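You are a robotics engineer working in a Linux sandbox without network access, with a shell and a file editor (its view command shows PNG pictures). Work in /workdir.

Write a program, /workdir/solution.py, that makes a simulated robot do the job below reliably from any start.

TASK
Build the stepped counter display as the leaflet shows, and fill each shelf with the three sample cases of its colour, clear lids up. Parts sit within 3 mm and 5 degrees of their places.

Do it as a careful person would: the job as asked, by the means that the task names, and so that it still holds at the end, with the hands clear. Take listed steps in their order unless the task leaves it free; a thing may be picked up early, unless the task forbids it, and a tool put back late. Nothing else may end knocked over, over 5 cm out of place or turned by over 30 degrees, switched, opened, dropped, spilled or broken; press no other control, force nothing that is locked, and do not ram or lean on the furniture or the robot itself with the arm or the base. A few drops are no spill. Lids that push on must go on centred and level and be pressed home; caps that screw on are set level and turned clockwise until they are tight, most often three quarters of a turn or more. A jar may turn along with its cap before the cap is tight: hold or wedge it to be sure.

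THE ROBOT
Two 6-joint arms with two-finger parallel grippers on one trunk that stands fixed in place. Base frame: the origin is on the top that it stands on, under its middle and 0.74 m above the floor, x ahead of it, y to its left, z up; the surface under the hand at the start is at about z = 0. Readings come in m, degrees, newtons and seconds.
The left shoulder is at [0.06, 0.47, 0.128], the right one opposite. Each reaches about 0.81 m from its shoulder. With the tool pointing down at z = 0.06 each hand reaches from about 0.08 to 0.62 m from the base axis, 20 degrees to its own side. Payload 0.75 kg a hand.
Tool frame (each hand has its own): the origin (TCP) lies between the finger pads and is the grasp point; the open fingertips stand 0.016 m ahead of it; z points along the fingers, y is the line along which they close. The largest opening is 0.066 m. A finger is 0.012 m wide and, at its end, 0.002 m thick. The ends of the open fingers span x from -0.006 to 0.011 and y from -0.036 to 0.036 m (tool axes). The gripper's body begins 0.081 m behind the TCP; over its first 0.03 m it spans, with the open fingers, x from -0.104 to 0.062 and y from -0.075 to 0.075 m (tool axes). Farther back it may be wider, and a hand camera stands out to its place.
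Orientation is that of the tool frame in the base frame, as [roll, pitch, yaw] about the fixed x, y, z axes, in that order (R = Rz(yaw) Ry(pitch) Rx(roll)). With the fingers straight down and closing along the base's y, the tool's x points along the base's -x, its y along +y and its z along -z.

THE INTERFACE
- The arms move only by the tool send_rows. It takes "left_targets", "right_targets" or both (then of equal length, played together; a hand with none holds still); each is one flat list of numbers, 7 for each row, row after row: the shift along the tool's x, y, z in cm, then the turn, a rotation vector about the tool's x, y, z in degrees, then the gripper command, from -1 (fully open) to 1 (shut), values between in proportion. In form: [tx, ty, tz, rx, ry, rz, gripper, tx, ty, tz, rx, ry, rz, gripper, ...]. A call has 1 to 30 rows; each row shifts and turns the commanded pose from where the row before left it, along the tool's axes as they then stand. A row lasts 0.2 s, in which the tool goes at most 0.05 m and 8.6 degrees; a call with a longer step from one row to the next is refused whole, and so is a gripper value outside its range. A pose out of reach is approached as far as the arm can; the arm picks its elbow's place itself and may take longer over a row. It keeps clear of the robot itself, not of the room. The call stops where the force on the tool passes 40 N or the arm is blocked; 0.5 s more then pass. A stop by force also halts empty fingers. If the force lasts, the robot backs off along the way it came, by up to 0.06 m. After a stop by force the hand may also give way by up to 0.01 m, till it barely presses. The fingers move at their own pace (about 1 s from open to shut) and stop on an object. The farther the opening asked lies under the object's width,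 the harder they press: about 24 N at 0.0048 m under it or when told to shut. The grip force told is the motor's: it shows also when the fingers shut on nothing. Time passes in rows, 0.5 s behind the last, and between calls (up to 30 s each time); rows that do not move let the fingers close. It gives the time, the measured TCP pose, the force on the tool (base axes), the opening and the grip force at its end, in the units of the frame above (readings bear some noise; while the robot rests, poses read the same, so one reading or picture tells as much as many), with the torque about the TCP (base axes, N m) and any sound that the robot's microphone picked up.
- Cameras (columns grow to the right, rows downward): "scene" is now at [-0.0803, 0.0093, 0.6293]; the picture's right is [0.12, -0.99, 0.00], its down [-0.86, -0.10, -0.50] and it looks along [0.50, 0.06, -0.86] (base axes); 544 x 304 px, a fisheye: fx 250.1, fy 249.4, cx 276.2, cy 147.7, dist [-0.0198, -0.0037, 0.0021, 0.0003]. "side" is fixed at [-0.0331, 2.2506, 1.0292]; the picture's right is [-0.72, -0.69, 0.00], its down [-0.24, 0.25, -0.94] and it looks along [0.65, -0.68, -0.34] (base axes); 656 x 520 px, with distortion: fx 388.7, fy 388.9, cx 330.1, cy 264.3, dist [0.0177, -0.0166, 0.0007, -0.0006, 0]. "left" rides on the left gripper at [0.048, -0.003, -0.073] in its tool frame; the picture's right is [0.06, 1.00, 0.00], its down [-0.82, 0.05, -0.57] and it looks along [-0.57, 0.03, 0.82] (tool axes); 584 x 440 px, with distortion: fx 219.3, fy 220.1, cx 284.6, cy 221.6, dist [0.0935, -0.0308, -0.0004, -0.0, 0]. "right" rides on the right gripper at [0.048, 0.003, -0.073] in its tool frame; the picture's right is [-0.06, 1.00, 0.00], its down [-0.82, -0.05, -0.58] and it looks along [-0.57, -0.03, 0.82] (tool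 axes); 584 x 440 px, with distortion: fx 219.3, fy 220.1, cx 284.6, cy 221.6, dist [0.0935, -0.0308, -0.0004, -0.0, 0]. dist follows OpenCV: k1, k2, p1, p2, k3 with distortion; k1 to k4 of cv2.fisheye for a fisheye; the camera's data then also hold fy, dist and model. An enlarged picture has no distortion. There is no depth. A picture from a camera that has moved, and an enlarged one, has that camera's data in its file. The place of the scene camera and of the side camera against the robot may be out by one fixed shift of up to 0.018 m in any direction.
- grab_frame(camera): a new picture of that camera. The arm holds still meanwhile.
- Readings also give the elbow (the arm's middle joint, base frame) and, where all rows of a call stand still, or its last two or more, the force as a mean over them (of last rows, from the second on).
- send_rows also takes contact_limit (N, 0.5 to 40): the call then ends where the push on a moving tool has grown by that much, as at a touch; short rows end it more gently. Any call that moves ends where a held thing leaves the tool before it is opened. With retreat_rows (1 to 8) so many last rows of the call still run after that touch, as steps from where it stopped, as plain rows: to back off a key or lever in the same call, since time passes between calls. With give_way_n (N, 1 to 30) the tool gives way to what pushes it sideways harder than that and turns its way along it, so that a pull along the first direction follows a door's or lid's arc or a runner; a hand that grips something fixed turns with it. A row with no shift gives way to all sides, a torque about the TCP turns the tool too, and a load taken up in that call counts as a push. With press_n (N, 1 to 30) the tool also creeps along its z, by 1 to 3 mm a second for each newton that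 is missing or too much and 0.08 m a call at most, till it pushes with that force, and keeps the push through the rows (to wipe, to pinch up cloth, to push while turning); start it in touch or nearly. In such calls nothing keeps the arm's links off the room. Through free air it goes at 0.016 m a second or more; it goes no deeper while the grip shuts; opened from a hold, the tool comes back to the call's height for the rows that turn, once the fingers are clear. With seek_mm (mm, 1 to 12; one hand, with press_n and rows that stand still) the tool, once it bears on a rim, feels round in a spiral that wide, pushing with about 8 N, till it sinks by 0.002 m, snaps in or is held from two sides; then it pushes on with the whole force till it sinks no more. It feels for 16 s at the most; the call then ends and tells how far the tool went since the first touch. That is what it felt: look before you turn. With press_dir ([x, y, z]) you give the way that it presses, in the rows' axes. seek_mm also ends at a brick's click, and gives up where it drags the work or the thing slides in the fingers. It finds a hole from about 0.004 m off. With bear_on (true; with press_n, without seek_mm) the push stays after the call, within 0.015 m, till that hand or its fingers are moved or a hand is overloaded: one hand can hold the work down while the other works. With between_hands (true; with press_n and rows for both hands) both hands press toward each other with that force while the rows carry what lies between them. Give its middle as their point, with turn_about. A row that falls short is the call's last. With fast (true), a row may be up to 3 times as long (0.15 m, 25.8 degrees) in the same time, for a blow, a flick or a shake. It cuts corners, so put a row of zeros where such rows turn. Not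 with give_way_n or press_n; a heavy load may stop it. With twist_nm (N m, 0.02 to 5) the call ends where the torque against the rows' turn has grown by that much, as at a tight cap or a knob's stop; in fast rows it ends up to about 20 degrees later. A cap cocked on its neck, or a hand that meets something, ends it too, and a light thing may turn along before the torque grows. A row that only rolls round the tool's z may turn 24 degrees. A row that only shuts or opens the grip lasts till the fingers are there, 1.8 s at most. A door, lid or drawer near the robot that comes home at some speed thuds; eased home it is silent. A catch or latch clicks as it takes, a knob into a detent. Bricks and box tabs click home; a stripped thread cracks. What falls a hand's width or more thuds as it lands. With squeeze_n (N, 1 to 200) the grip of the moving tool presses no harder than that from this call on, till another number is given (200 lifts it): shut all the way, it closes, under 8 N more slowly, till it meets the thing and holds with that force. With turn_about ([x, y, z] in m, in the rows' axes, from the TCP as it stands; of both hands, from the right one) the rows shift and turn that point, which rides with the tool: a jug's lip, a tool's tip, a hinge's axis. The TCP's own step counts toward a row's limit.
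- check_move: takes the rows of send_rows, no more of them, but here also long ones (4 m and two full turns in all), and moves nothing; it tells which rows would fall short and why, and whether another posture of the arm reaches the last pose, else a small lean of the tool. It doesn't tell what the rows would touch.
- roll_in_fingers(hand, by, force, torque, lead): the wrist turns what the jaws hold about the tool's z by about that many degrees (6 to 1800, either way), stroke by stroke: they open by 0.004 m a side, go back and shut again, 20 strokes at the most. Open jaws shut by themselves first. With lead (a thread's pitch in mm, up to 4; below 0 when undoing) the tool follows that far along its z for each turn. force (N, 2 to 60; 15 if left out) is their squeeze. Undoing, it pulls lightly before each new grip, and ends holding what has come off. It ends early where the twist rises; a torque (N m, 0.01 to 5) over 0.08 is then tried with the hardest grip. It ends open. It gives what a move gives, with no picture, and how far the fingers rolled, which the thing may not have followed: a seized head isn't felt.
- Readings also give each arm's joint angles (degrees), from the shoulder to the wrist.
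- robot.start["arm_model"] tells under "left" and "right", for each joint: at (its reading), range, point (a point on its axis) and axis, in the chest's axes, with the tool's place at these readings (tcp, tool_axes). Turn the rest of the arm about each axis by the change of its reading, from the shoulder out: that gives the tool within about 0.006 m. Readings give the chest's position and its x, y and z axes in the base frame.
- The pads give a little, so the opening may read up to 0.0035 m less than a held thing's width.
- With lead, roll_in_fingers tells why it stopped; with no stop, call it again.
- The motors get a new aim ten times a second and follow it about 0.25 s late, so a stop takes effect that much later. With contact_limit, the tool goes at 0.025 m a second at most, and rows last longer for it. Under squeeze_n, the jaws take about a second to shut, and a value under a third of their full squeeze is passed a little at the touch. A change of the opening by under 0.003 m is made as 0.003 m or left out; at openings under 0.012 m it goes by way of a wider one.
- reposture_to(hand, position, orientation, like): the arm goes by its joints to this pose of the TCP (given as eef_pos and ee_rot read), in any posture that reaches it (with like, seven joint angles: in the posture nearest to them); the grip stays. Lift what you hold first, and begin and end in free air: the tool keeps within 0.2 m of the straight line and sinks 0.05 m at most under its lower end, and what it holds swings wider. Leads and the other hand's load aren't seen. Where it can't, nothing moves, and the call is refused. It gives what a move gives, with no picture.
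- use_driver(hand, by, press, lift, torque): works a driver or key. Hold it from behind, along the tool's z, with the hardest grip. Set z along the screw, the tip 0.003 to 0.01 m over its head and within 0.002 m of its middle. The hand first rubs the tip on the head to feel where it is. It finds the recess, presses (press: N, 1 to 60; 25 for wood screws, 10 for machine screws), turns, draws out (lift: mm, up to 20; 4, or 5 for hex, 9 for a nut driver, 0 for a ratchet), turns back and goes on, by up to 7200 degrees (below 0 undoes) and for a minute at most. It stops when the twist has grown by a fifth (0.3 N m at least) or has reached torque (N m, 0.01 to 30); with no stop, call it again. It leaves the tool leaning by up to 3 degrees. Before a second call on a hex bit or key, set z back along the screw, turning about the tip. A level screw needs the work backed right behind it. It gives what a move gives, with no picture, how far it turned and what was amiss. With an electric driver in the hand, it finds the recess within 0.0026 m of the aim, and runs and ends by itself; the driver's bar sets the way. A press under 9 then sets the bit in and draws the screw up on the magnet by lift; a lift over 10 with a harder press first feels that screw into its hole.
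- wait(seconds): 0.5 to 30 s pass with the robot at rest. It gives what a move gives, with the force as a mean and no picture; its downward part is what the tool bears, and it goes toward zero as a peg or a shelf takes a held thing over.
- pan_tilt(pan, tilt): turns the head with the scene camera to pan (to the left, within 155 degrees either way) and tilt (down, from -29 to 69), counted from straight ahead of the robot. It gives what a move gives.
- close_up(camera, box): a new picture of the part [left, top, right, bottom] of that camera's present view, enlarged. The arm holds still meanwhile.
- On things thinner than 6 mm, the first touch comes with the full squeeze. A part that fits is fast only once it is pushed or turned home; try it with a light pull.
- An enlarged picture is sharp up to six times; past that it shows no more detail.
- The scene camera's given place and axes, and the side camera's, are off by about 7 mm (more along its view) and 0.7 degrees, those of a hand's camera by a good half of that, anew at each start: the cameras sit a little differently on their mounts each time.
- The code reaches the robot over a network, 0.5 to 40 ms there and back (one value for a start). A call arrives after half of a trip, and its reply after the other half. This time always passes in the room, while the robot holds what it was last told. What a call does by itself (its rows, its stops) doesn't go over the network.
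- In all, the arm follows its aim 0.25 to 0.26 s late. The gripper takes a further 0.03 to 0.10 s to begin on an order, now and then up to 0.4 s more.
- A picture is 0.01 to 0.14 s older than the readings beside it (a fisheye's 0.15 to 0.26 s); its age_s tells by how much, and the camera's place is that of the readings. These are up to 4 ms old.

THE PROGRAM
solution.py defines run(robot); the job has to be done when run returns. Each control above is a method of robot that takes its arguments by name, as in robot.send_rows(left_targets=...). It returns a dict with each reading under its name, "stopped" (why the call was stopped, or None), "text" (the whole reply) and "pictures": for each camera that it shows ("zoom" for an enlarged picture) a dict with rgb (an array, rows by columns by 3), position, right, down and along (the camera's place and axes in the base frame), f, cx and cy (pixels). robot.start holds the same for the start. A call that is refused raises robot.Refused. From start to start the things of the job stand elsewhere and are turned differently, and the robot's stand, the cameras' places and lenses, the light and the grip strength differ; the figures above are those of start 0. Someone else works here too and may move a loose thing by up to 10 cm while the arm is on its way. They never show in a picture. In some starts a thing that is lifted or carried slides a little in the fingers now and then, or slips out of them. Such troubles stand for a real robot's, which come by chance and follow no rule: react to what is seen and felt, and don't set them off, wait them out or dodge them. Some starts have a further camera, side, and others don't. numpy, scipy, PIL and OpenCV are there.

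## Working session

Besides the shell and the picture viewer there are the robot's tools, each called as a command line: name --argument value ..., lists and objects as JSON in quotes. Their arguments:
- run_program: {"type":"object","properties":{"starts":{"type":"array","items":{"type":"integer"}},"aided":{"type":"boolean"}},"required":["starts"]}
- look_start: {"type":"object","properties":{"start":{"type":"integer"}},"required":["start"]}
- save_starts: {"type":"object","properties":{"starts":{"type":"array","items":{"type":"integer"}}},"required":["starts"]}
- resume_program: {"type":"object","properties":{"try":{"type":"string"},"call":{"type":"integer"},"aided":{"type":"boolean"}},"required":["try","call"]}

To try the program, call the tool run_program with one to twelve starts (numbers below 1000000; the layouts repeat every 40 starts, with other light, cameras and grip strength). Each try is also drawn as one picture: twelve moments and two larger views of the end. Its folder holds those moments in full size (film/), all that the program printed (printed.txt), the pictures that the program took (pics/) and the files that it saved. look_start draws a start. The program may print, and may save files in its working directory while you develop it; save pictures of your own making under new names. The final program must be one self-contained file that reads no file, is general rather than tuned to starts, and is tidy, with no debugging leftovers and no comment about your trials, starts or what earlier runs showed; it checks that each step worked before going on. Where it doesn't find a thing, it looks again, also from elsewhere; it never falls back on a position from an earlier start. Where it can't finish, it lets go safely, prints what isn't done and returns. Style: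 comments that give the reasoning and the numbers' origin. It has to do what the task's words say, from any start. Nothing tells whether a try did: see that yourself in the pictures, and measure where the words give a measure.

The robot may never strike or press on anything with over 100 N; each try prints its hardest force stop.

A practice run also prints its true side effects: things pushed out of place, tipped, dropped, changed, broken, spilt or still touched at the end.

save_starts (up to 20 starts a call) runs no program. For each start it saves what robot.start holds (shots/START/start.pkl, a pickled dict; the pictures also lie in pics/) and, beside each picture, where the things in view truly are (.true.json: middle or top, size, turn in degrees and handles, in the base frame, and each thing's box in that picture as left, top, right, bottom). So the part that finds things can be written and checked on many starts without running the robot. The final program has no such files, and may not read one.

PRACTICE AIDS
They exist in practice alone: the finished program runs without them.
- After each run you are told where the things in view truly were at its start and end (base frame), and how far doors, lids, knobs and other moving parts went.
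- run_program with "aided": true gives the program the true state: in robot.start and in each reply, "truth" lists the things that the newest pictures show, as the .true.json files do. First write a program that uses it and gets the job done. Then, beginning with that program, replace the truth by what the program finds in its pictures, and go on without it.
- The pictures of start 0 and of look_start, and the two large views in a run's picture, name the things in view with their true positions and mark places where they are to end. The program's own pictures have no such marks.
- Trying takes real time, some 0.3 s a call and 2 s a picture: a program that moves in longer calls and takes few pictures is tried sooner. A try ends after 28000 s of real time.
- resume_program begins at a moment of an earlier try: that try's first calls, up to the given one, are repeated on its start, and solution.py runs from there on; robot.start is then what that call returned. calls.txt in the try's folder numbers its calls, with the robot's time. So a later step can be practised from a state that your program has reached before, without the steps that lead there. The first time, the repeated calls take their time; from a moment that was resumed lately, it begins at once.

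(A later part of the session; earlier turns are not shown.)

```bash
cd /workdir/src; cat f_scene.py
```

```text
from e_arm import *


# ------------------------------------------------------------------ finding the things

TABLE = np.array([[0.22, -0.56], [0.72, 0.56]])  # the part of the table's top where things are looked for
HOLDERS = {'cheek': (92, 8, 12), 'header': (8, 105, 25)}
# The parts, those first that hide others or stand free: name, colour and how many.
KINDS = [('shelf', 'yellow', 1), ('shelf', 'pink', 1), ('cheek', 'wood', 2), ('header', 'blue', 1), ('shelf', 'teal', 1),
         *(('case', colour, 3) for colour in STEPS)]
GRIPPED = {name: count for name, _, count in KINDS}
LEVEL = spread((1, 1, 0.2), (0.05, 0.05, 0.5))  # how well a thing that stands level is known after a fit
SEATED = spread((0.4, 0.3, 0.2), (0.3, 0.1, 0.2))  # and a part on the display
# The share of a thing's edges that has to show where it is believed to be; about half of what a good view gives.
CLEAR = {'plinth': 0.38, 'cheek': 0.42, 'shelf': 0.5, 'case': 0.36, 'header': 0.45, 'tray': 0.4, 'easel': 0.25}


def on_table(point):
    return ((point[:2] > TABLE[0]) & (point[:2] < TABLE[1])).all()


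class Scene:
    """What is known of the things on the table. Their frame is that of the scene camera, set level."""

    def __init__(self, robot):
        self.robot = robot
        self.left, self.right = self.arms = Arm(robot, 'left'), Arm(robot, 'right')
        self.shapes = {'plinth': plinth_shape(), 'cheek': cheek_shape(), 'shelf': shelf_shape(), 'case': case_shape(),
                       'header': header_shape(), 'easel': easel_shape(),
                       'board': block_shape((-96, 96), (-103, 103), (0, BOARD))}
        self.things, self.views, self.doubted = [], [], []
        self.head = self.lens = self.white = None
        self.level = False

    def named(self, name, colour=None):
        return [thing for thing in self.things if thing.name == name and colour in (None, thing.colour)]

    @property
    def plinth(self):
        return self.named('plinth')[0]

    def blockers(self):
        return self.things + self.left.figure.bodies + self.right.figure.bodies

    def aim_head(self):
        # With this tilt the camera has the table's working part in the middle of its picture.
        self.robot.pan_tilt(pan=0, tilt=46)
        self.robot.wait(seconds=0.5)
        self.lens = self.robot.grab_frame(camera='scene')['pictures']['scene']
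        self.head = Body('head', local=pose(self.lens['position']))

    def scene_view(self, points, aspect=1.0, least=70):
        turn = pose(turn=camera_pose(self.lens)[:3, :3])
        box = box_around(carry(inv(self.head.T @ turn), points), self.lens, aspect, least)
        picture = self.robot.close_up(camera='scene', box=box)['pictures']['zoom']
        camera = Body('camera', local=pose(turn=camera_pose(picture)[:3, :3]), parent=self.head)
        if self.white is None:
            view = View(picture, camera)
            grid = np.stack(np.meshgrid(*np.linspace(*TABLE, 60).T, 0), -1)[:, :, 0]
            self.white = white_of(view.sample(view.rgb, view.project(grid)))
        return View(picture, camera, self.white)

    def hand_view(self, arm, points=None, least=130):
        """The hand camera's view of the points, or all of its view."""
        box = [0, 0, *arm.lens['rgb'].shape[1::-1]]
        if points is not None:
            eye = arm.mount.T @ pose(turn=arm.lens_pose[:3, :3])
            box = box_around(carry(inv(eye), points), arm.lens, box[3] / box[2], least)
        picture = self.robot.close_up(camera=arm.name, box=box)['pictures']['zoom']
        if arm.white is None:
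            arm.white = white_of(picture['rgb'].astype(float))
        camera = Body('camera', local=pose(turn=(inv(arm.reading.T) @ camera_pose(picture))[:3, :3]), parent=arm.mount)
        return View(picture, camera, arm.white)

    def find_fingers(self, arm):
        """The camera sits some mm off its given place; the outline of the open fingers shows where it is.

        They are nearly as dark as the trays. So the hand turns, and each pixel is taken where it is brightest.
        """
        fingers, views = arm.figure.fingers, []
        for turn in (0, 80, 40, -80, -40):
            arm.follow([arm.parking @ flat(0, 0, 0, turn)])
            arm.note(self.robot.wait(seconds=0.5))
            views.append(self.hand_view(arm, carry(arm.hand.T, np.array(list(product((-15, 20), (-55, 55), (-5, 25)))) * MM)))
        arm.follow([arm.parking])
        # All below a third of the table's brightness is made equal, which hides the edges within the fingers.
        rgb, (cx, cy) = np.max([view.rgb for view in views], 0).clip(50), views[0].centre
        view = View({'rgb': rgb, 'f': views[0].f, 'cx': cx, 'cy': cy}, views[0].camera)
        fit = Fit([(view, fingers)], {arm.mount: spread(4.5, 0.45)}, [])
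        starts = [[pose(arm.lens_pose[:3, 3] + arm.lens_pose[:3, 2] * ahead * MM, rot('z', turn))]
                  for ahead, turn in product(range(-16, 17, 2), (-0.7, 0, 0.7))]
        self.last_fit = fit.search(view, fingers, 60, starts, keep=30).refine()
        log('fingers', round(fit.quality(), 2), show(arm.mount.local @ pose(-arm.lens_pose[:3, 3])))

    def wide_view(self):
        self.views.append(self.scene_view(np.array(list(product((0.12, 0.74), (-0.55, 0.55), (0,)))), 0.6))
        return self.views[-1]

    def closer(self, centre, reach):
        """A sharp view of everything within reach of the centre, from this survey's pictures if one has it."""
        cube = np.array(list(product((-1, 1), (-1, 1), (-0.2, 0.4))))
        for view in self.views:
            if view.f > 700 and view.shows(centre + cube * reach):
                return view
        self.views.append(self.scene_view(centre + cube * max(1.1 * reach, 0.15)))
        return self.views[-1]

    def unexplained(self, view, thing):
        """The pixels of the thing's colour that no other thing accounts for, with letters and glints filled in."""
        # Wood and yellow are alike, and they also show in the print and in glints on other parts.
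        others = [other for other in self.things if other.colour and not other.rides_on(thing)
                  and thing.colour in ('wood', 'yellow', other.colour)]
        size = 1 + int(view.f / 600)
        mask = cv2.morphologyEx(view.coloured(thing.colour).astype(np.uint8), cv2.MORPH_CLOSE, np.ones((4 * size - 1,) * 2))
        return mask & ~view.covered(others, grow=size)

    def blobs(self, thing):
        """Middles of the unexplained patches of the thing's colour, largest first."""
        patches = []
        for view in self.views:
            _, _, stats, middles = cv2.connectedComponentsWithStats(self.unexplained(view, thing))
            points = view.on_level(middles[1:], thing.shape.middle[2])
            areas = stats[1:, cv2.CC_STAT_AREA] * (norm(points - view.camera.T[:3, 3]) / view.f) ** 2
            patches += [(a, p) for a, p in zip(areas, points) if a > 0.06 * thing.shape.radius ** 2 and on_table(p)]
        blobs = []
        for _, point in sorted(patches, key=lambda patch: -patch[0]):
            if all(norm(point - other) > 0.25 * thing.shape.radius + 0.005 for other in blobs):
                blobs.append(point)
        return blobs

    def colour_share(self, view, thing):
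        """How much of what the view should show of a thing has its colour."""
        dots = carry(thing.T, thing.shape.painted)
        dots = dots[~hidden(dots, view.camera, [body for body in self.blockers() if body is not thing])]
        seen = view.sample(self.unexplained(view, thing), view.project(dots)[None]) if len(dots) else 0
        return np.sum(seen) / (len(dots) + 1)

    def family(self, thing):
        return [other for other in self.things if other.rides_on(thing) and other is not thing] + [thing]

    def floor_at(self, thing, point):
        """The height of what a thing stands on at this point: parts may be on a tray, the rest is on the table."""
        trays = self.named('tray')
        on_tray = not trays[1:] or any((np.abs(carry(inv(tray.T), point)) < tray.shape.corners.max(0))[:2].all()
                                       for tray in trays)
        return TRAY_FLOOR * MM * (thing.name in GRIPPED and on_tray)

    def levelled(self, thing):
        """The thing's pose if it stands level on the table or its tray."""
        return flat(*thing.T[:2, 3], self.floor_at(thing, thing.T[:3, 3]), yaw_of(thing.T))

    def settle(self, thing):
        """Sets right what is certain about a thing's pose, so that small errors cannot add up; gives the rest's spread."""
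        if thing.askew:
            return spread(2.5, 4)
        thing.local = self.levelled(thing) if thing.parent is None else thing.seat
        return LEVEL if thing.parent is None else SEATED

    def forget(self, thing):
        self.things = [other for other in self.things if not other.rides_on(thing)]

    def match(self, thing, view, starts, reach):
        """Fits a thing that is within reach of one of these poses, and tells how much of its edge shows."""
        bodies = self.family(thing)
        height, tilt = (1, 0.15) if self.level else (12, 0.6)
        thing.local = starts[len(starts) // 2]
        fit = Fit([(view, bodies)], {thing: spread((300, 300, height), (tilt, tilt, 1000))}, {*self.blockers(), thing})
        radius = reach * view.f / norm(thing.T[:3, 3] - view.camera.T[:3, 3])
        colour = {}
        if thing.colour:
            # Where another thing is, this one may be hidden.
            others = view.covered([other for other in self.things if other.colour and other not in bodies])
            colour = dict(paint=self.unexplained(view, thing) + 0.5 * others,
                          judge=lambda: self.colour_share(view, thing) ** 2)
        fit.search(view, bodies, radius, [[start] for start in starts], **colour)
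        # Now that the turn is right, a second search settles where along its long edges the thing lies.
        return fit.search(view, bodies, 30, keep=3, **colour).refine().quality()

    def turns(self, thing, view, centre):
        """The thing's poses at the centre, turned every way; from one to the next its ends move by 6 pixels."""
        step = min(6 * norm(centre - view.camera.T[:3, 3]) / (view.f * thing.shape.radius) / DEG, 15)
        period = 360 / len(thing.shape.alike) if not any(t.colour for t in self.family(thing)[:-1]) else 360
        return [flat(*centre[:2], self.floor_at(thing, centre), yaw) for yaw in np.arange(0, period, step)]

    def find(self, thing, given=None):
        """Tries the unexplained patches of the thing's colour till it fits one. given: the only view to use."""
        shape, best = thing.shape, (0, thing.T)
        blobs = self.blobs(thing)[:5]
        # The near part of a thing may be hidden; then its middle lies nearer than that of its patch.
        for blob in blobs[:1] + [blob - (0.25 * shape.radius, 0, 0) for blob in blobs[:1]] + blobs[1:]:
            view = given or self.closer(blob, shape.radius + 0.01)
            quality = self.match(thing, view, self.turns(thing, view, blob), 0.015 + 0.35 * shape.radius)
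            share = self.colour_share(view, thing)
            log(f'find {thing.name} {thing.colour} {(thing.T[:3, 3] / MM).round(1)} {yaw_of(thing.T):.0f} q{quality:.2f} c{share:.2f}')
            if share > 0.4 and quality > best[0] and on_table(thing.T[:3, 3]):
                best = quality, thing.T
            if best[0] > CLEAR[thing.name] + 0.12:
                break
        thing.local = best[1]
        return best[0] > CLEAR[thing.name]

    def find_new(self, name, colour, count=1, given=None):
        while len(self.named(name, colour)) < count:
            thing = Body(name, self.shapes[name], colour=colour)
            if name in HOLDERS and not self.named('tray')[1:]:
                self.things.append(Body('holder', holder_shape(*HOLDERS[name]), parent=thing))
            if not self.find(thing, given):
                return self.forget(thing)
            self.things.append(thing)

    def refind(self, thing, reach):
        """Fits a thing, with all that is on it, within reach of where it was; tells whether it is there."""
        before = thing.local
        view = self.closer(thing.T[:3, 3], thing.shape.radius + reach) if thing.name != 'easel' else self.wide_view()
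        turn = min(reach / thing.shape.radius / DEG, 30)
        starts = [before @ flat(0, 0, 0, yaw) for yaw in np.linspace(-turn, turn, 2 * int(turn / 3) + 3)]
        stayed = Fit([(view, self.family(thing))], {thing: 2 * LEVEL}, self.blockers()).refine().quality(), thing.local
        moved = self.match(thing, view, starts, reach), thing.local
        quality, thing.local = moved if moved[0] > stayed[0] + 0.04 else stayed
        share = self.colour_share(view, thing) if thing.colour else 1
        there = quality > CLEAR[thing.name] and share > 0.3
        log(f'refind {thing.name} {thing.colour} q{quality:.2f} c{share:.2f}', show(inv(before) @ thing.local), '' if there else 'GONE')
        thing.local = self.levelled(thing) if there else before
        return there

    def resting(self, part):
        """The part's pose after it has sunk straight down onto what is under it."""
        ghost = Body(part.name, part.shape, part.T)
        while ghost.T[2, 3] > 0.002 and (room := clearance([ghost], self.things, 0.01)) > -0.001:
            ghost.local = shifted(ghost.T, -UP * max(room, 0.002))
        return ghost.T

    def match_fallen(self, part, rest, views):
        """Fits a part that may have bounced and tipped from its pose at rest, and tells how much of its edge shows."""
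        random = np.random.default_rng(0)
        sights, blockers = [(view, [part]) for view in views], self.blockers() + [part]
        # Turns that move its corners by 5 mm.
        turns = 0.005 / norm(np.ptp(part.shape.corners, axis=0) / 2 * (1 - np.eye(3)))
        guesses = [rest]
        for view, wild in product(views, (0.2, 0.5, 1, 1, 1.5)):
            steps = random.normal(size=(100, 6)) * np.r_[0.015, 0.015, 0.008, turns * (1, 1, 2)] * wild
            radius = 0.03 * view.f / norm(rest[:3, 3] - view.camera.T[:3, 3])
            fit = Fit(sights, {part: spread(15, 6)}, blockers)
            fit.search(view, [part], radius, [[rest @ from_step(step)] for step in steps], ~view.covered(self.named(part.name)))
            guesses.append(part.T)
        results = []
        for part.local in guesses:
            for _ in range(2):
                fit = Fit(sights, {part: np.r_[[0.004] * 3, 0.3 * turns]}, blockers).hunt().refine()
            possible = clearance([part], self.things, 0) > -0.003
            results.append((fit.merit(possible), fit.quality() * possible, part.local))
        log('  guesses', [(round(float(m)), round(float(q), 2)) for m, q, _ in results])
        _, quality, part.local = max(results, key=lambda result: result[0])
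        self.last_fit = fit.refine()
        return quality

    def check_display(self):
        """Doubts those of the display's uppermost parts that the scene camera does not see on their seats."""
        parts = self.family(self.plinth)[:-1]
        if parts:
            view = self.scene_view(np.concatenate([carry(part.T, part.shape.corners) for part in parts]))
            for part in parts:
                self.settle(part)
            fit = Fit([(view, parts + [self.plinth])], {self.plinth: LEVEL, **{part: SEATED for part in parts}},
                      self.blockers()).refine()
            log('display', [(part.name[:2], round(float(fit.quality(part)), 2)) for part in parts])
            for part in parts:
                bears = any(other.parent is part or (part.name == 'cheek' and other.name == 'shelf') for other in parts)
                if not bears and fit.quality(part) < CLEAR[part.name] and fit.tally(part)[1] > 10 and part not in self.doubted:
                    self.doubted.append(part)
                    part.seat = None

    def survey(self):
        """Makes sure that each thing is where it was, and finds anew those that are not."""
        self.views = []
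        self.wide_view()
        missing = []
        for thing in [thing for thing in self.things if thing.parent is None]:
            if not self.refind(thing, 0.008):
                missing.append(thing)
        for thing in missing:
            if thing.name in GRIPPED:
                self.forget(thing)
        for thing in missing:
            if thing.name not in GRIPPED and not self.refind(thing, 0.11) and thing is self.plinth:
                before = thing.local
                if not self.find(thing):
                    thing.local = before
                    raise Lost(thing)
        self.check_display()
        for kind in KINDS:
            self.find_new(*kind)

    def find_easel(self):
        """The leaflet stands between the robot and the work, facing away."""
        easel = Body('easel', self.shapes['easel'])
        starts = [flat(x, y, 0, yaw) for x, y, yaw in product(np.arange(0.24, 0.39, 0.028), np.arange(-0.24, 0.25, 0.03),
                                                              range(-18, 19, 3))]
        quality = self.match(easel, self.views[0], starts, 0.028)
        log('easel', (easel.T[:3, 3] / MM).round(1), round(yaw_of(easel.T), 1), round(quality, 2))
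        if quality > 0.25:
            self.things.append(easel)

    def find_tray(self, parts, half_y):
        """A tray lies under these parts and is turned as the first of them."""
        tray = Body('tray', tray_shape(half_y))
        centre = np.mean([part.T[:3, 3] for part in parts], 0)
        view = self.closer(centre, 0.17)
        starts = [flat(*centre[:2], 0, yaw_of(parts[0].T) + turn) for turn in range(-6, 7, 2)]
        quality = self.match(tray, view, starts, 0.14)
        log('tray', (tray.T[:3, 3] / MM).round(1), round(yaw_of(tray.T), 1), round(quality, 2))
        if quality > 0.25:
            self.things.append(tray)

    def level_head(self):
        """Corrects the scene camera's height and tilt: the things' sizes are known and they stand level,
        the plinth on the table and the rest on trays."""
        things = [thing for thing in self.things if thing.parent is None]
        fit = Fit([(view, [thing for thing in things if view.shows(thing.T[:3, 3])]) for view in self.views],
                  {self.head: spread((0, 0, 14), (0.8, 0.8, 0)),
                   **{thing: spread((30, 30, 0.2), (0.05, 0.05, 3)) for thing in things}}, self.blockers())
        fit.believed[1:] = [flat(*thing.T[:2, 3], TRAY_FLOOR * MM * (thing.name != 'plinth'), yaw_of(thing.T))
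                            for thing in things]
        fit.refine(((4, 1.8), (4, 1.5), (3, 1.0)))
        self.level = True
        log('head', (to_step(inv(fit.believed[0]) @ self.head.T) / [MM, MM, MM, DEG, DEG, DEG]).round(2))

    def first_survey(self):
        self.wide_view()
        for kind in [('plinth', 'wood')] + KINDS[:3]:
            self.find_new(*kind)
        self.level_head()
        self.find_easel()
        self.find_tray(self.named('cheek'), 150)
        self.find_new('header', 'blue')
        self.find_new('shelf', 'teal')
        self.find_tray(self.named('shelf') + self.named('header'), 120)
        for holder in self.named('holder'):
            holder.put(holder.T, min(self.named('tray'), key=lambda tray: gap(tray.T, holder.T)[0], default=None))
        for kind in KINDS:
            self.find_new(*kind)
```

```bash
cd /workdir/src; cat g_plan.py
```

```text
from f_scene import *


# ------------------------------------------------------------------ choosing grasps and paths

def holds(tips, headings, leans):
    """Tool poses in a thing's frame, each with a cost: later tips and larger leans are less liked."""
    return [(grasp(tip, heading, lean), 0.03 * rank + 0.004 * abs(lean) + 0.25 * (lean < 0))
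            for (rank, tip), heading, lean in product(enumerate(tips), headings, leans)]


# For each part: its width between the fingers, the openings to come in with, and the ways to hold it.
# The fingers close across faces that stay free when it is seated, near its centre of mass.
GRIPS = {
    'cheek': (6, (26,), holds([(-25, 0, 42), (-40, 0, 48), (-10, 0, 34)], (0, 180), (0, 8, 16, 24, 32))),
    'shelf': (48, (62, 57), holds([(0, 0, 3.5), (0, -15, 3.5), (0, -30, 3.5)], (90,), range(-30, 36, 5))),
    'case': (35, (52, 45), holds([(0, 0, 11)], (180,), range(0, 46, 5))),
    'header': (4, (24,), holds([(0, y, 52) for y in (0, -20, -40)], (90,), range(0, 46, 5))),
}
# The same for sliding: the plinth by a ridge, a shelf by the wall between two pockets.
SLIDES = {
    'plinth': (18.8, (40,), holds([(x, CHEEK_Y, 13.5) for x in (0, 35, -35, 70, -70)], (0, 180), (0, 12, 24))),
    'shelf': (17.6, (30,), holds([(0, 27, 7.5)], (0, 180), (16, 24, 32, 40))),
}
# The hardest poses (0: of the left hand, 1: of the right) in the plinth's frame, for its two stands. The left arm
# sets the cheeks, with the grooves pointing at it. Then the right arm sets the shelves, their length pointing at
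# it, and the left arm fills them from the front.
STAND_JOBS = {
    True: [(0, grasp((-25, y, BOARD + 42), 0, 16)) for y in (-CHEEK_Y, CHEEK_Y)],
    False: [(1, grasp((STEPS[colour][0], 0, BOARD + STEPS[colour][1] + 3.5), -90, 25)) for colour in ('pink', 'yellow')]
    + [(0, grasp((STEPS['yellow'][0], y, BOARD + STEPS['yellow'][1] + 15), 180, 35)) for y in POCKETS[:2]],
}
WALL = Body('wall', block_shape((-300, 900), (-700, -585), (0, 900)))


class Planner(Scene):
    def __init__(self, robot):
        super().__init__(robot)
        self.tried = []  # the hand's poses in the grasps since a part was last fitted

    def freshness(self, T):
        """A factor on a grasp's merit, so that one which has come to nothing is not made again and again."""
        return 0.6 ** sum(np.less(gap(T, other), (12, 7)).all() for other in self.tried)

    def other(self, arm):
        return self.left if arm is self.right else self.right

    def bulky(self, arm):
        """What the whole arm has to stay well clear of. While it works, the other arm is parked."""
        return self.named('easel') + [WALL] + self.other(arm).parked.bodies

    def parts(self, but=None):
        return [thing for thing in self.things if thing.name != 'easel' and thing is not but]

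    def ease(self, arm, T, opening, parts=None):
        """How well the arm can stand with its hand at T: 1 with room to spare, below 0 not at all."""
        ease = min(arm.slack(T) / 18, 1) if arm.chain.slack(arm.chain.joints(T)) > -6 else -1
        if ease > 0:
            ease = min(ease, (arm.room(T, opening, self.bulky(arm), 28) - 8) / 20)
        if ease > 0:
            ease = min(ease, (arm.room(T, opening, self.parts() if parts is None else parts, 5) - 0.5) / 4.5)
        return ease

    def choose(self, arm, thing, seat):
        """The best way for the arm to take a thing and to set it on its seat.

        Gives the merit, the hand's pose in the thing's frame, the opening, and the seat as the thing will be turned.
        """
        _, openings, ways = GRIPS[thing.name]
        best = (0, None, None, None)
        for hold, cost in sorted(ways, key=lambda way: way[1]):
            if 1 - cost <= best[0]:
                break
            set_down, last = max(((self.ease(arm, seat @ turn @ hold, openings[-1], self.parts(thing)), turn)
                                  for turn in thing.shape.alike), key=lambda option: option[0])
            if set_down <= 0:
                continue
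            for first, (rank, opening) in product(thing.shape.alike, enumerate(openings)):
                take = self.ease(arm, thing.T @ first @ hold, opening)
                merit = (0.7 * min(take, set_down) + 0.15 * (take + set_down)) * (1 - cost - 0.1 * rank)
                merit *= self.freshness(thing.T @ first @ hold)
                if take > 0 and merit > best[0]:
                    best = merit, first @ hold, opening, seat @ last @ inv(first)
        return best

    def load_of(self, arm):
        return (arm.held.shape, inv(arm.hand.T) @ arm.held.T) if arm.held else None

    def hover_over(self, arm, T, least=30):
        """The lowest pose over T from which the arm's unknown errors cannot bring it into touch with anything."""
        for height in np.arange(least, 121, 10) * MM:
            above = arm.chain.raised(T, T[2, 3] + height)
            if arm.room(above, arm.asked, self.parts(arm.held), 16, self.load_of(arm)) >= 16:
                break
        return above

    def lookouts(self, arm, point, distances=(0.15, 0.19)):
        """Poses, the best first, from which the hand's camera has a point of the table in view above its fingers."""
        options = []
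        for heading, lean, back in product(range(0, 360, 30), (0, 15, 30), distances):
            T = grasp(np.array(point) / MM, heading, lean) @ pose((0, 0, -back))
            ease = self.ease(arm, T, arm.asked)
            if ease > 0.3 and arm.room(T, arm.asked, self.parts(), back / 4 / MM) > back / 5 / MM:
                options.append((ease - 0.01 * lean - 2 * back - 0.003 * abs(arm.chain.joints(T)[5]), T))
        return [T for _, T in sorted(options, key=lambda option: -option[0])]

    def route(self, arm, goal):
        """Poses that lead straight up, over and straight down to the goal: the lowest way with 25 mm to spare, or the roomiest."""
        chain, start = arm.chain, arm.hand.T
        obstacles, load = self.parts(arm.held) + self.bulky(arm) + self.other(arm).figure.bodies, self.load_of(arm)
        options = []
        for height in max(start[2, 3], goal[2, 3]) + np.array([0, 0.02, 0.04, 0.06, 0.09, 0.12, 0.15]):
            up, down = ([chain.raised(T, z) for z in np.linspace(T[2, 3], height, int((height - T[2, 3]) / 0.05) + 2)[1:]]
                        for T in (start, goal))
            over = [chain.tool(q) for q in chain.between(chain.joints(up[-1]), chain.joints(down[-1]), 20, 10)]
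            room = 25
            for T in up[1:] + over + down[1:]:
                room = arm.room(T, arm.asked, obstacles, room, load)
            options.append((room - 20 * height, up + down[::-1] + [goal]))
            if room >= 25:
                break
        return max(options, key=lambda option: option[0])[1]

    # ---- where the plinth should stand, and how it gets there

    def plinth_room(self, T):
        """How far (mm) the plinth's board at T is from trays, easel and loose things."""
        others = [thing for thing in self.things if not thing.rides_on(self.plinth) and thing.name != 'holder']
        return clearance([Body('board', self.shapes['board'], T)], others, 12 * MM) / MM

    def reach_slack(self, T, for_cheeks):
        """How well the arms' joints do their work on the plinth at T (1: ample, 0: tight)."""
        return min(self.arms[k].chain.slack(self.arms[k].chain.joints(T @ hand)) for k, hand in STAND_JOBS[for_cheeks]) / 40

    def stand_merit(self, T, for_cheeks):
        """The same, with the arms' room beside the leaflet taken into account."""
        room = min(self.arms[k].room(T @ hand, 45, self.named('easel'), 40) for k, hand in STAND_JOBS[for_cheeks])
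        return min(self.reach_slack(T, for_cheeks), (room - 8) / 32)

    def best_stand(self, for_cheeks):
        """The merit of the free pose of the plinth that best suits the arms, and that pose."""
        yaws = range(-90, -19, 10) if for_cheeks else range(110, 171, 10)
        stands = [flat(x, y, 0, yaw) for x, y, yaw in product(np.arange(0.42, 0.57, 0.01), np.arange(-0.1, 0.06, 0.01), yaws)]
        best = (-np.inf, None)
        for merit, T in sorted(((self.reach_slack(T, for_cheeks), T) for T in stands), key=lambda stand: -stand[0]):
            if merit <= best[0]:
                break
            merit = min(merit, (self.plinth_room(T) - 4) / 8 + 0.3)
            if merit > best[0]:
                best = max(best, (min(merit, self.stand_merit(T, for_cheeks)), T), key=lambda stand: stand[0])
        return best

    def plinth_way(self, goal, turn):
        """Poses of the plinth from here to the goal, turning by so many degrees and dodging what is near."""
        start, enough = self.plinth.T, min(self.plinth_room(goal), 6)
        count = int(max(gap(start, goal)[0] / 15, abs(turn) / 10)) + 1
        dodges = sorted((np.array([x, y, 0]) * MM for x, y in product(range(0, 25, 6), range(-30, 31, 5))), key=norm)
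        way = [start]
        for part in np.arange(1, count + 1) / count:
            T = flat(*(start[:2, 3] * (1 - part) + goal[:2, 3] * part), 0, yaw_of(start) + turn * part)
            best = (-np.inf, T)
            for dodge in dodges:
                room = self.plinth_room(shifted(T, dodge)) - 0.05 * norm(dodge) / MM
                best = max(best, (room, shifted(T, dodge)), key=lambda option: option[0])
                if room > enough - 0.1:
                    break
            way.append(best[1])
        return way

    def best_stroke(self, thing, way):
        """The arm and the hold that slide a thing farthest along its way, and how many steps of it they manage."""
        _, (opening,), ways = SLIDES[thing.name]
        fixed = [other for other in self.parts() if not other.rides_on(thing)]
        riders = [Body(rider.name, rider.shape, way[0] @ inv(thing.T) @ rider.T) for rider in self.family(thing)[:-1]]
        best = (0, None, None, 0)
        for arm, (hold, cost), turn in product(self.arms, ways, thing.shape.alike):
            hands = [T @ turn @ hold for T in way]
            postures = np.array([arm.chain.joints(T) for T in hands])
            fine = np.array([arm.chain.slack(q) > 6 for q in postures])
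            fine[1:] &= np.abs(np.diff(postures, axis=0)).max(1) < 40
            count, cost = np.cumprod(fine).sum() - 1, 1 - (1 - cost) * self.freshness(hands[0])
            if count - cost <= best[0] or self.ease(arm, hands[0], opening, fixed + riders) < 0.3:
                continue
            count = next((k for k in range(count) if self.ease(arm, hands[k + 1], opening, fixed) < 0.3), count)
            if count - cost > best[0]:
                best = count - cost, arm, turn @ hold, count
        return best[1:]

    def plinth_turn(self, goal, period):
        """Which way round to turn the plinth: the one that leaves least undone, then the one with fewer strokes."""
        short = wrap(yaw_of(goal) - yaw_of(self.plinth.T), period)
        options = []
        for turn in (short, short - np.sign(short) * period):
            way, strokes, count = self.plinth_way(goal, turn), 0, 1
            while count and len(way) > 1:
                count = self.best_stroke(self.plinth, way)[2]
                way, strokes = way[count:], strokes + 1
            options.append((max(len(way), 2), strokes, abs(turn), turn))
        return min(options)[-1]

    def best_push(self, easel, far):
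        """The arm, and its poses before and after, that push the easel back by so many mm with shut fingers.

        They touch the board low down, lest it tip, and at its middle, lest it turn.
        """
        best = (0, None, None, None)
        for arm, z, heading, lean in product(self.arms, (25, 50), (0, 180), range(-30, 31, 10)):
            # The board leans back by 30 degrees, and a fingertip reaches 6 mm from its middle.
            touch = grasp((6 - z * np.tan(30 * DEG), 0, z), heading, lean)
            before, after = (easel.T @ shifted(touch, (ahead * MM, 0, 0)) for ahead in (18, -far))
            merit = min(self.ease(arm, before, 0), arm.chain.slack(arm.chain.joints(after)) / 18) * (1 - z / 200)
            if merit > best[0] and arm.room(after, 0, self.parts(), 5) >= 5:
                best = merit, arm, before, after
        return best[1:]
```

```bash
cd /workdir/src; cat h_work.py
```

```text
from g_plan import *


# ------------------------------------------------------------------ looking with the hands, taking and moving

DEPTHS = {'cheek': RIDGE - BOARD, 'shelf': 10, 'case': 6, 'header': 20 + TONGUE}  # mm from first touch to home


class Worker(Planner):
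    def wake(self):
        for arm in self.arms:
            arm.reposture(shifted(arm.reading.T, UP * max(0.01, 0.24 - arm.reading.T[2, 3])))
            arm.follow([arm.parking])
        self.aim_head()
        for arm in self.arms:
            self.find_fingers(arm)

    def travel(self, arm, goal):
        for mover, T in ((self.other(arm), self.other(arm).parking), (arm, goal)):
            if mover is arm or mover.at_work:
                way = self.route(mover, T)
                mover.bias.rest = 0
                mover.follow(way, step_mm=30)

    def park(self):
        for arm in self.arms:
            if arm.at_work:
                self.travel(arm, arm.parking)

    def tray_at(self, point):
        """The nearest tray; it serves as a landmark, for which the plinth can stand in."""
        return min(self.named('tray') or [self.plinth], key=lambda tray: norm(tray.T[:3, 3] - point))

    def sight_in(self, arm, attempt):
        """A hand's first look is at the many parts on a tray, as its bias may be as much as 3 cm."""
        tray = self.tray_at(arm.parking[:3, 3])
        lookouts = self.lookouts(arm, tray.T[:3, 3]) or [arm.parking]
        self.travel(arm, lookouts[3 * attempt % len(lookouts)])
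        self.look(arm, tray, True)

    def look(self, arm, target, first=False, site=None):
        """Measures the hand, and what it holds, against the target and the things round it.

        first: the hand has come a long way, so its bias is known only roughly. site: points to enlarge. On
        the display the scene camera enlarges them too: it sees them from the side, which the hand's cannot.
        """
        arm.note(self.robot.wait(seconds=0.5))
        blockers = self.blockers()
        held = [arm.held] if arm.held else []
        reach = target.shape.radius + (0.15 if first else 0.05)
        around = [thing for thing in self.things if (thing.colour or thing.name == 'tray') and not thing.rides_on(arm.hand)
                  and gap(thing.T, target.T)[0] * MM < reach + max(thing.shape.radius, 0.08)]
        own, others, found = [self.hand_view(arm)], [], []
        if site is not None:
            if target.rides_on(self.plinth):
                others.append(self.scene_view(site, least=90))
                around = [thing for thing in around if thing.rides_on(self.plinth)]
            own.append(self.hand_view(arm, site))
        free = {thing: self.settle(thing) for thing in around}
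        free[arm.hand] = arm.bias.doubt(arm.reading.T) if first else spread(2, 0.8)
        unsure = [thing for thing in around if thing.askew]
        sure = [thing for thing in around if not thing.askew]
        group = [target] + [thing for thing in sure if thing.rides_on(target) or target.name == 'tray']

        def hunt(node, doubt, *sights, good=0.0, wider=1.0):
            """Hunts for one pose; up to twice more, ever wider, while what is found is not good."""
            for _ in range(3):
                fit = Fit([(view, bodies) for views, bodies in sights for view in views], {node: doubt}, blockers).hunt()
                found.append(fit.results)
                if fit.refine().quality() >= good:
                    return
                doubt = doubt * wider

        def fit_all():
            return Fit([(view, around + held) for view in own + others], free, blockers).refine()

        if others:
            hunt(self.plinth, spread((4, 4, 0.2), (0.05, 0.05, 1.5)), (others, sure))
        if held:
            # A held thing can slide along the pads and turn between them, but no more.
            arm.pads.local = from_step(to_step(arm.pads.local) * (1, 0, 1, 0, 1, 0))
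            free[arm.pads] = spread((3, 0.25, 3), (0.4, 4, 0.4))
            hunt(arm.pads, free[arm.pads], (own, held), good=CLEAR[arm.held.name] + 0.1, wider=(2, 1, 2, 1, 2, 1))
        hunt(arm.hand, free[arm.hand], (own[:1], sure), (others, held), good=0.5, wider=1.5)
        for thing in unsure:
            hunt(thing, free[thing], (own + others, [thing]))
        fit = fit_all()
        if fit.quality(*group) < CLEAR[target.name] + 0.05 and target.parent is None:
            hunt(target, spread((8, 8, 0.2), (0.05, 0.05, 6)), (own + others, group))
            fit = fit_all()
        log(f'look {arm.name} {target.name} q{fit.quality(*group):.2f} all{fit.quality():.2f}', found,
            f'held{fit.quality(arm.held):.2f}' if arm.held else '', 'by',
            show(inv(arm.bias.true(arm.reading.T)) @ arm.hand.T), show(arm.pads.local @ pose(-TIP)) if arm.held else '')
        self.last_fit = fit
        for bodies in [group] + [held] * len(held):
            if fit.quality(*bodies) < CLEAR[bodies[0].name]:
                raise Lost(bodies[0])
        arm.remember_bias()
        return fit

    def come_to(self, arm, thing, hold, opening):
        """Brings the open fingers round a thing."""
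        def look(first):
            small = thing.name == 'case' or thing.askew
            self.look(arm, thing, first, carry(thing.T, 1.5 * thing.shape.corners) if small else None)

        arm.asked = opening
        # From low down the camera sees little of the plinth but one straight ridge, which leaves the pose open.
        self.travel(arm, self.hover_over(arm, thing.T @ hold, 100 if thing is self.plinth else 30))
        look(True)
        above = carry(thing.T, thing.shape.corners)[:, 2].max() - carry(thing.T @ hold, TIP)[2]
        near = shifted(thing.T @ hold, UP * (min(above, 0.012) + 0.012))
        arm.descend(near)
        arm.steer(near, 1.5, 1.0)
        look(False)
        arm.steer(shifted(thing.T @ hold, UP * 0.008), 1.0, 1.5, 3)
        arm.steer(thing.T @ hold, 1.0, 2.5, 3)
        log('at', thing.name, show(inv(thing.T @ hold) @ arm.hand.T))

    def take(self, arm, thing, hold, opening, width):
        self.tried.append(thing.T @ hold)
        self.come_to(arm, thing, hold, opening)
        if gap(arm.hand.T, thing.T @ hold)[0] > 5:
            raise Trouble(f'the fingers do not get round the {thing.name}')
        arm.grip(0)
        log('opening', arm.opening)
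        # A finger that reaches down beside the plinth's board holds its edge, 5.5 mm outside the ridge.
        if not (arm.feels(width) or thing is self.plinth and arm.feels(width + 5.5)):
            arm.grip(opening)
            raise Trouble(f'the fingers missed the {thing.name}')

    def slide(self, thing, way):
        """Slides a thing along its way as far as one hold allows."""
        arm, hold, count = self.best_stroke(thing, way)
        if not count:
            raise Trouble(f'no hand can slide the {thing.name}')
        log('stroke', arm.name, show(hold), count, len(way) - 1)
        width, (opening,), _ = SLIDES[thing.name]
        self.take(arm, thing, hold, opening, width)
        lead = np.zeros(6)
        try:
            for first in range(1, count + 1, 2):
                hands = [T @ hold for T in way[first:count + 1][:2]]
                arm.follow(hands, lead, step_mm=8)
                # The soft joints trail under the friction; the next move leads by as much.
                lead = (lead + 0.7 * (arm.joints_for(hands[-1]) - arm.motors.joints(arm.reading.T))).clip(-4, 4)
                log('  drag', show(inv(hands[-1]) @ arm.hand.T), lead.round(1), arm.opening)
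        finally:
            arm.relax()
            thing.local = arm.hand.T @ inv(hold)
            thing.local = self.levelled(thing)
            arm.grip(opening)
            arm.rise(30)
        self.park()
        self.views = []
        if not self.refind(thing, 0.02):
            raise Lost(thing)

    def fetch(self, arm, thing, hold, opening):
        self.take(arm, thing, hold, opening, GRIPS[thing.name][0])
        # The pads have centred the thing and set it square to them; along them it stays as it stood.
        seen = to_step(inv(thing.T @ hold) @ arm.hand.T) * (1, 0, 1, 0, 1, 0)
        arm.origin, arm.pads.local = (thing.T, thing.parent), pose(TIP)
        thing.put(arm.hand.T @ inv(hold @ from_step(seen)), arm.pads)
        arm.held = thing
        arm.rise(35)
        log('lifted', arm.opening, show(thing.T))

    def lower(self, arm, aim, depth):
        """Lets the held part down toward the aim till it is there or rests on something, which it can from depth on."""
        part, stalled = arm.held, 0
        height = (part.T[2, 3] - aim[2, 3]) / MM
        track = []
        # The shoulder sticks and slips: the hand may stand still for 4 mm of command, after a rise for 18. On a
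        # part that rests, 7 mm push with 3 N.
        while stalled < 7 and height > 0.8:
            miss = (aim[:3, 3] - part.T[:3, 3]) * (1, 1, 0) / MM
            arm.push(0.7 * unit(miss) * max(norm(miss) - 0.3, 0) * (stalled < 4) - 2 * UP)
            sunk = height - (part.T[2, 3] - aim[2, 3]) / MM
            height -= sunk
            stalled = max(0, stalled + (1.8 if height < depth + 2 else 0.5) - sunk)
            track.append(show(inv(aim) @ part.T)[:3])
        log('  lower', *track[-7:])

    def insert(self, arm, base, seat):
        """Sets the held part on its seat, given in the frame of the base."""
        part, depth = arm.held, DEPTHS[arm.held.name]
        # A shelf's seat is 2 mm from the riser behind it, so it keeps off till it is lower than the riser's top.
        aside = 5 * (part.name == 'shelf')
        # A cheek is only 0.8 mm shorter than its groove. Its tall end dips in first, well inside, and is drawn
        # against the groove's end; that brings the other end over its place.
        tilt, inside, dip = (-3, 3.5, 4.5) if part.name == 'cheek' else (0, 0, 0)

        def aim(height=0, along=0, tilt=0):
            return shifted(base.T @ seat @ pose((along * MM, 0, 0), rot('y', tilt)), UP * height * MM)

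        def hand_for(T):
            return T @ inv(part.T) @ arm.hand.T

        def look(first=False):
            self.look(arm, base, first, np.r_[carry(aim(), part.shape.corners), carry(part.T, part.shape.corners)])
            log('  seen', show(inv(aim()) @ part.T))

        def entry(height):
            return shifted(aim(depth + dip + height, inside, tilt), base.T[:3, 0] * aside * MM * (height > 6))

        self.travel(arm, self.hover_over(arm, hand_for(shifted(entry(9), -UP * (depth + 9) * MM))))
        look(True)
        for _ in range(10):
            if self.ease(arm, hand_for(aim()), GRIPS[part.name][0], []) < -0.3:
                raise BadHold(f'the {part.name} has turned too far in the fingers')
            arm.descend(hand_for(entry(9)))
            arm.steer(entry(9), 1.5, 0.5, 4, body=part)
            look()
            arm.steer(entry(6), 0.5, 0.6, 4, body=part, upright=0.15)
            if tilt:
                self.lower(arm, aim(6, inside, tilt), depth + dip - 6)
                arm.push(-aim()[:3, 0] * (inside + 3), 2)
                corner = aim() @ pose((-86 * MM, 0, 0))
                arm.line(corner @ pose(turn=rot('y', -tilt)) @ inv(corner) @ arm.command, 1.5)
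                log('  hooked', show(inv(aim()) @ part.T))
            self.lower(arm, aim(0, tilt / 3), depth)
            look()
            height = (carry(part.T, part.shape.corners) - carry(aim(), part.shape.corners))[:, 2] / MM
            if height.max() < min(depth - 3, 7):
                return
            arm.rise(depth + dip + 12 - height.min())
        raise BadHold(f'the {part.name} does not go in')

    def let_go(self, arm, T, base):
        """Leaves the held part, which should come to rest at T, on the base (None: on the table or a tray)."""
        part = arm.held
        arm.relax()
        arm.grip(GRIPS[part.name][1][-1])
        part.put(T, base)
        part.seat = arm.held = None
        arm.rise(25)

    def put_back(self, arm):
        """Sets the held part down where it was taken: by sight if that works, else by feel."""
        part, (T, base) = arm.held, arm.origin
        landmark = base or self.tray_at(T[:3, 3])
        try:
            self.insert(arm, landmark, inv(landmark.T) @ T)
        except (Lost, BadHold):
            self.travel(arm, self.hover_over(arm, T @ inv(part.T) @ arm.hand.T))
            arm.steer(shifted(T, UP * 0.03), 0.7, 0.7, body=part)
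            self.lower(arm, T, 25)
        self.let_go(arm, T, base)

    def inspect(self, arm, part, base, seat, first=False):
        """Looks closely at a part on the display; if it sits on its seat, that is noted."""
        self.look(arm, part, first, carry(part.T, part.shape.corners))
        seat = min((seat @ turn for turn in part.shape.alike), key=lambda T: gap(base.T @ T, part.T)[1])
        miss = (carry(inv(base.T @ seat) @ part.T, part.shape.middle) - part.shape.middle) / MM
        turn = gap(base.T @ seat, part.T)[1]
        log('PLACED', part.name, part.colour, miss.round(1), round(turn, 1))
        # A part is either in its recess, with a millimetre's play, or on the rim, 6 mm or more higher. It cannot be
        # lower than its seat; a fit that says so has slipped.
        if norm(miss[:2]) < 10:
            part.put(shifted(part.T, UP * max(-miss[2], 0) * MM), base)
        if norm(miss[:2]) < 3.5 and miss[2] < 2.3 and turn < 3.5:
            part.seat = part.local = seat
        return part.seat is not None
```

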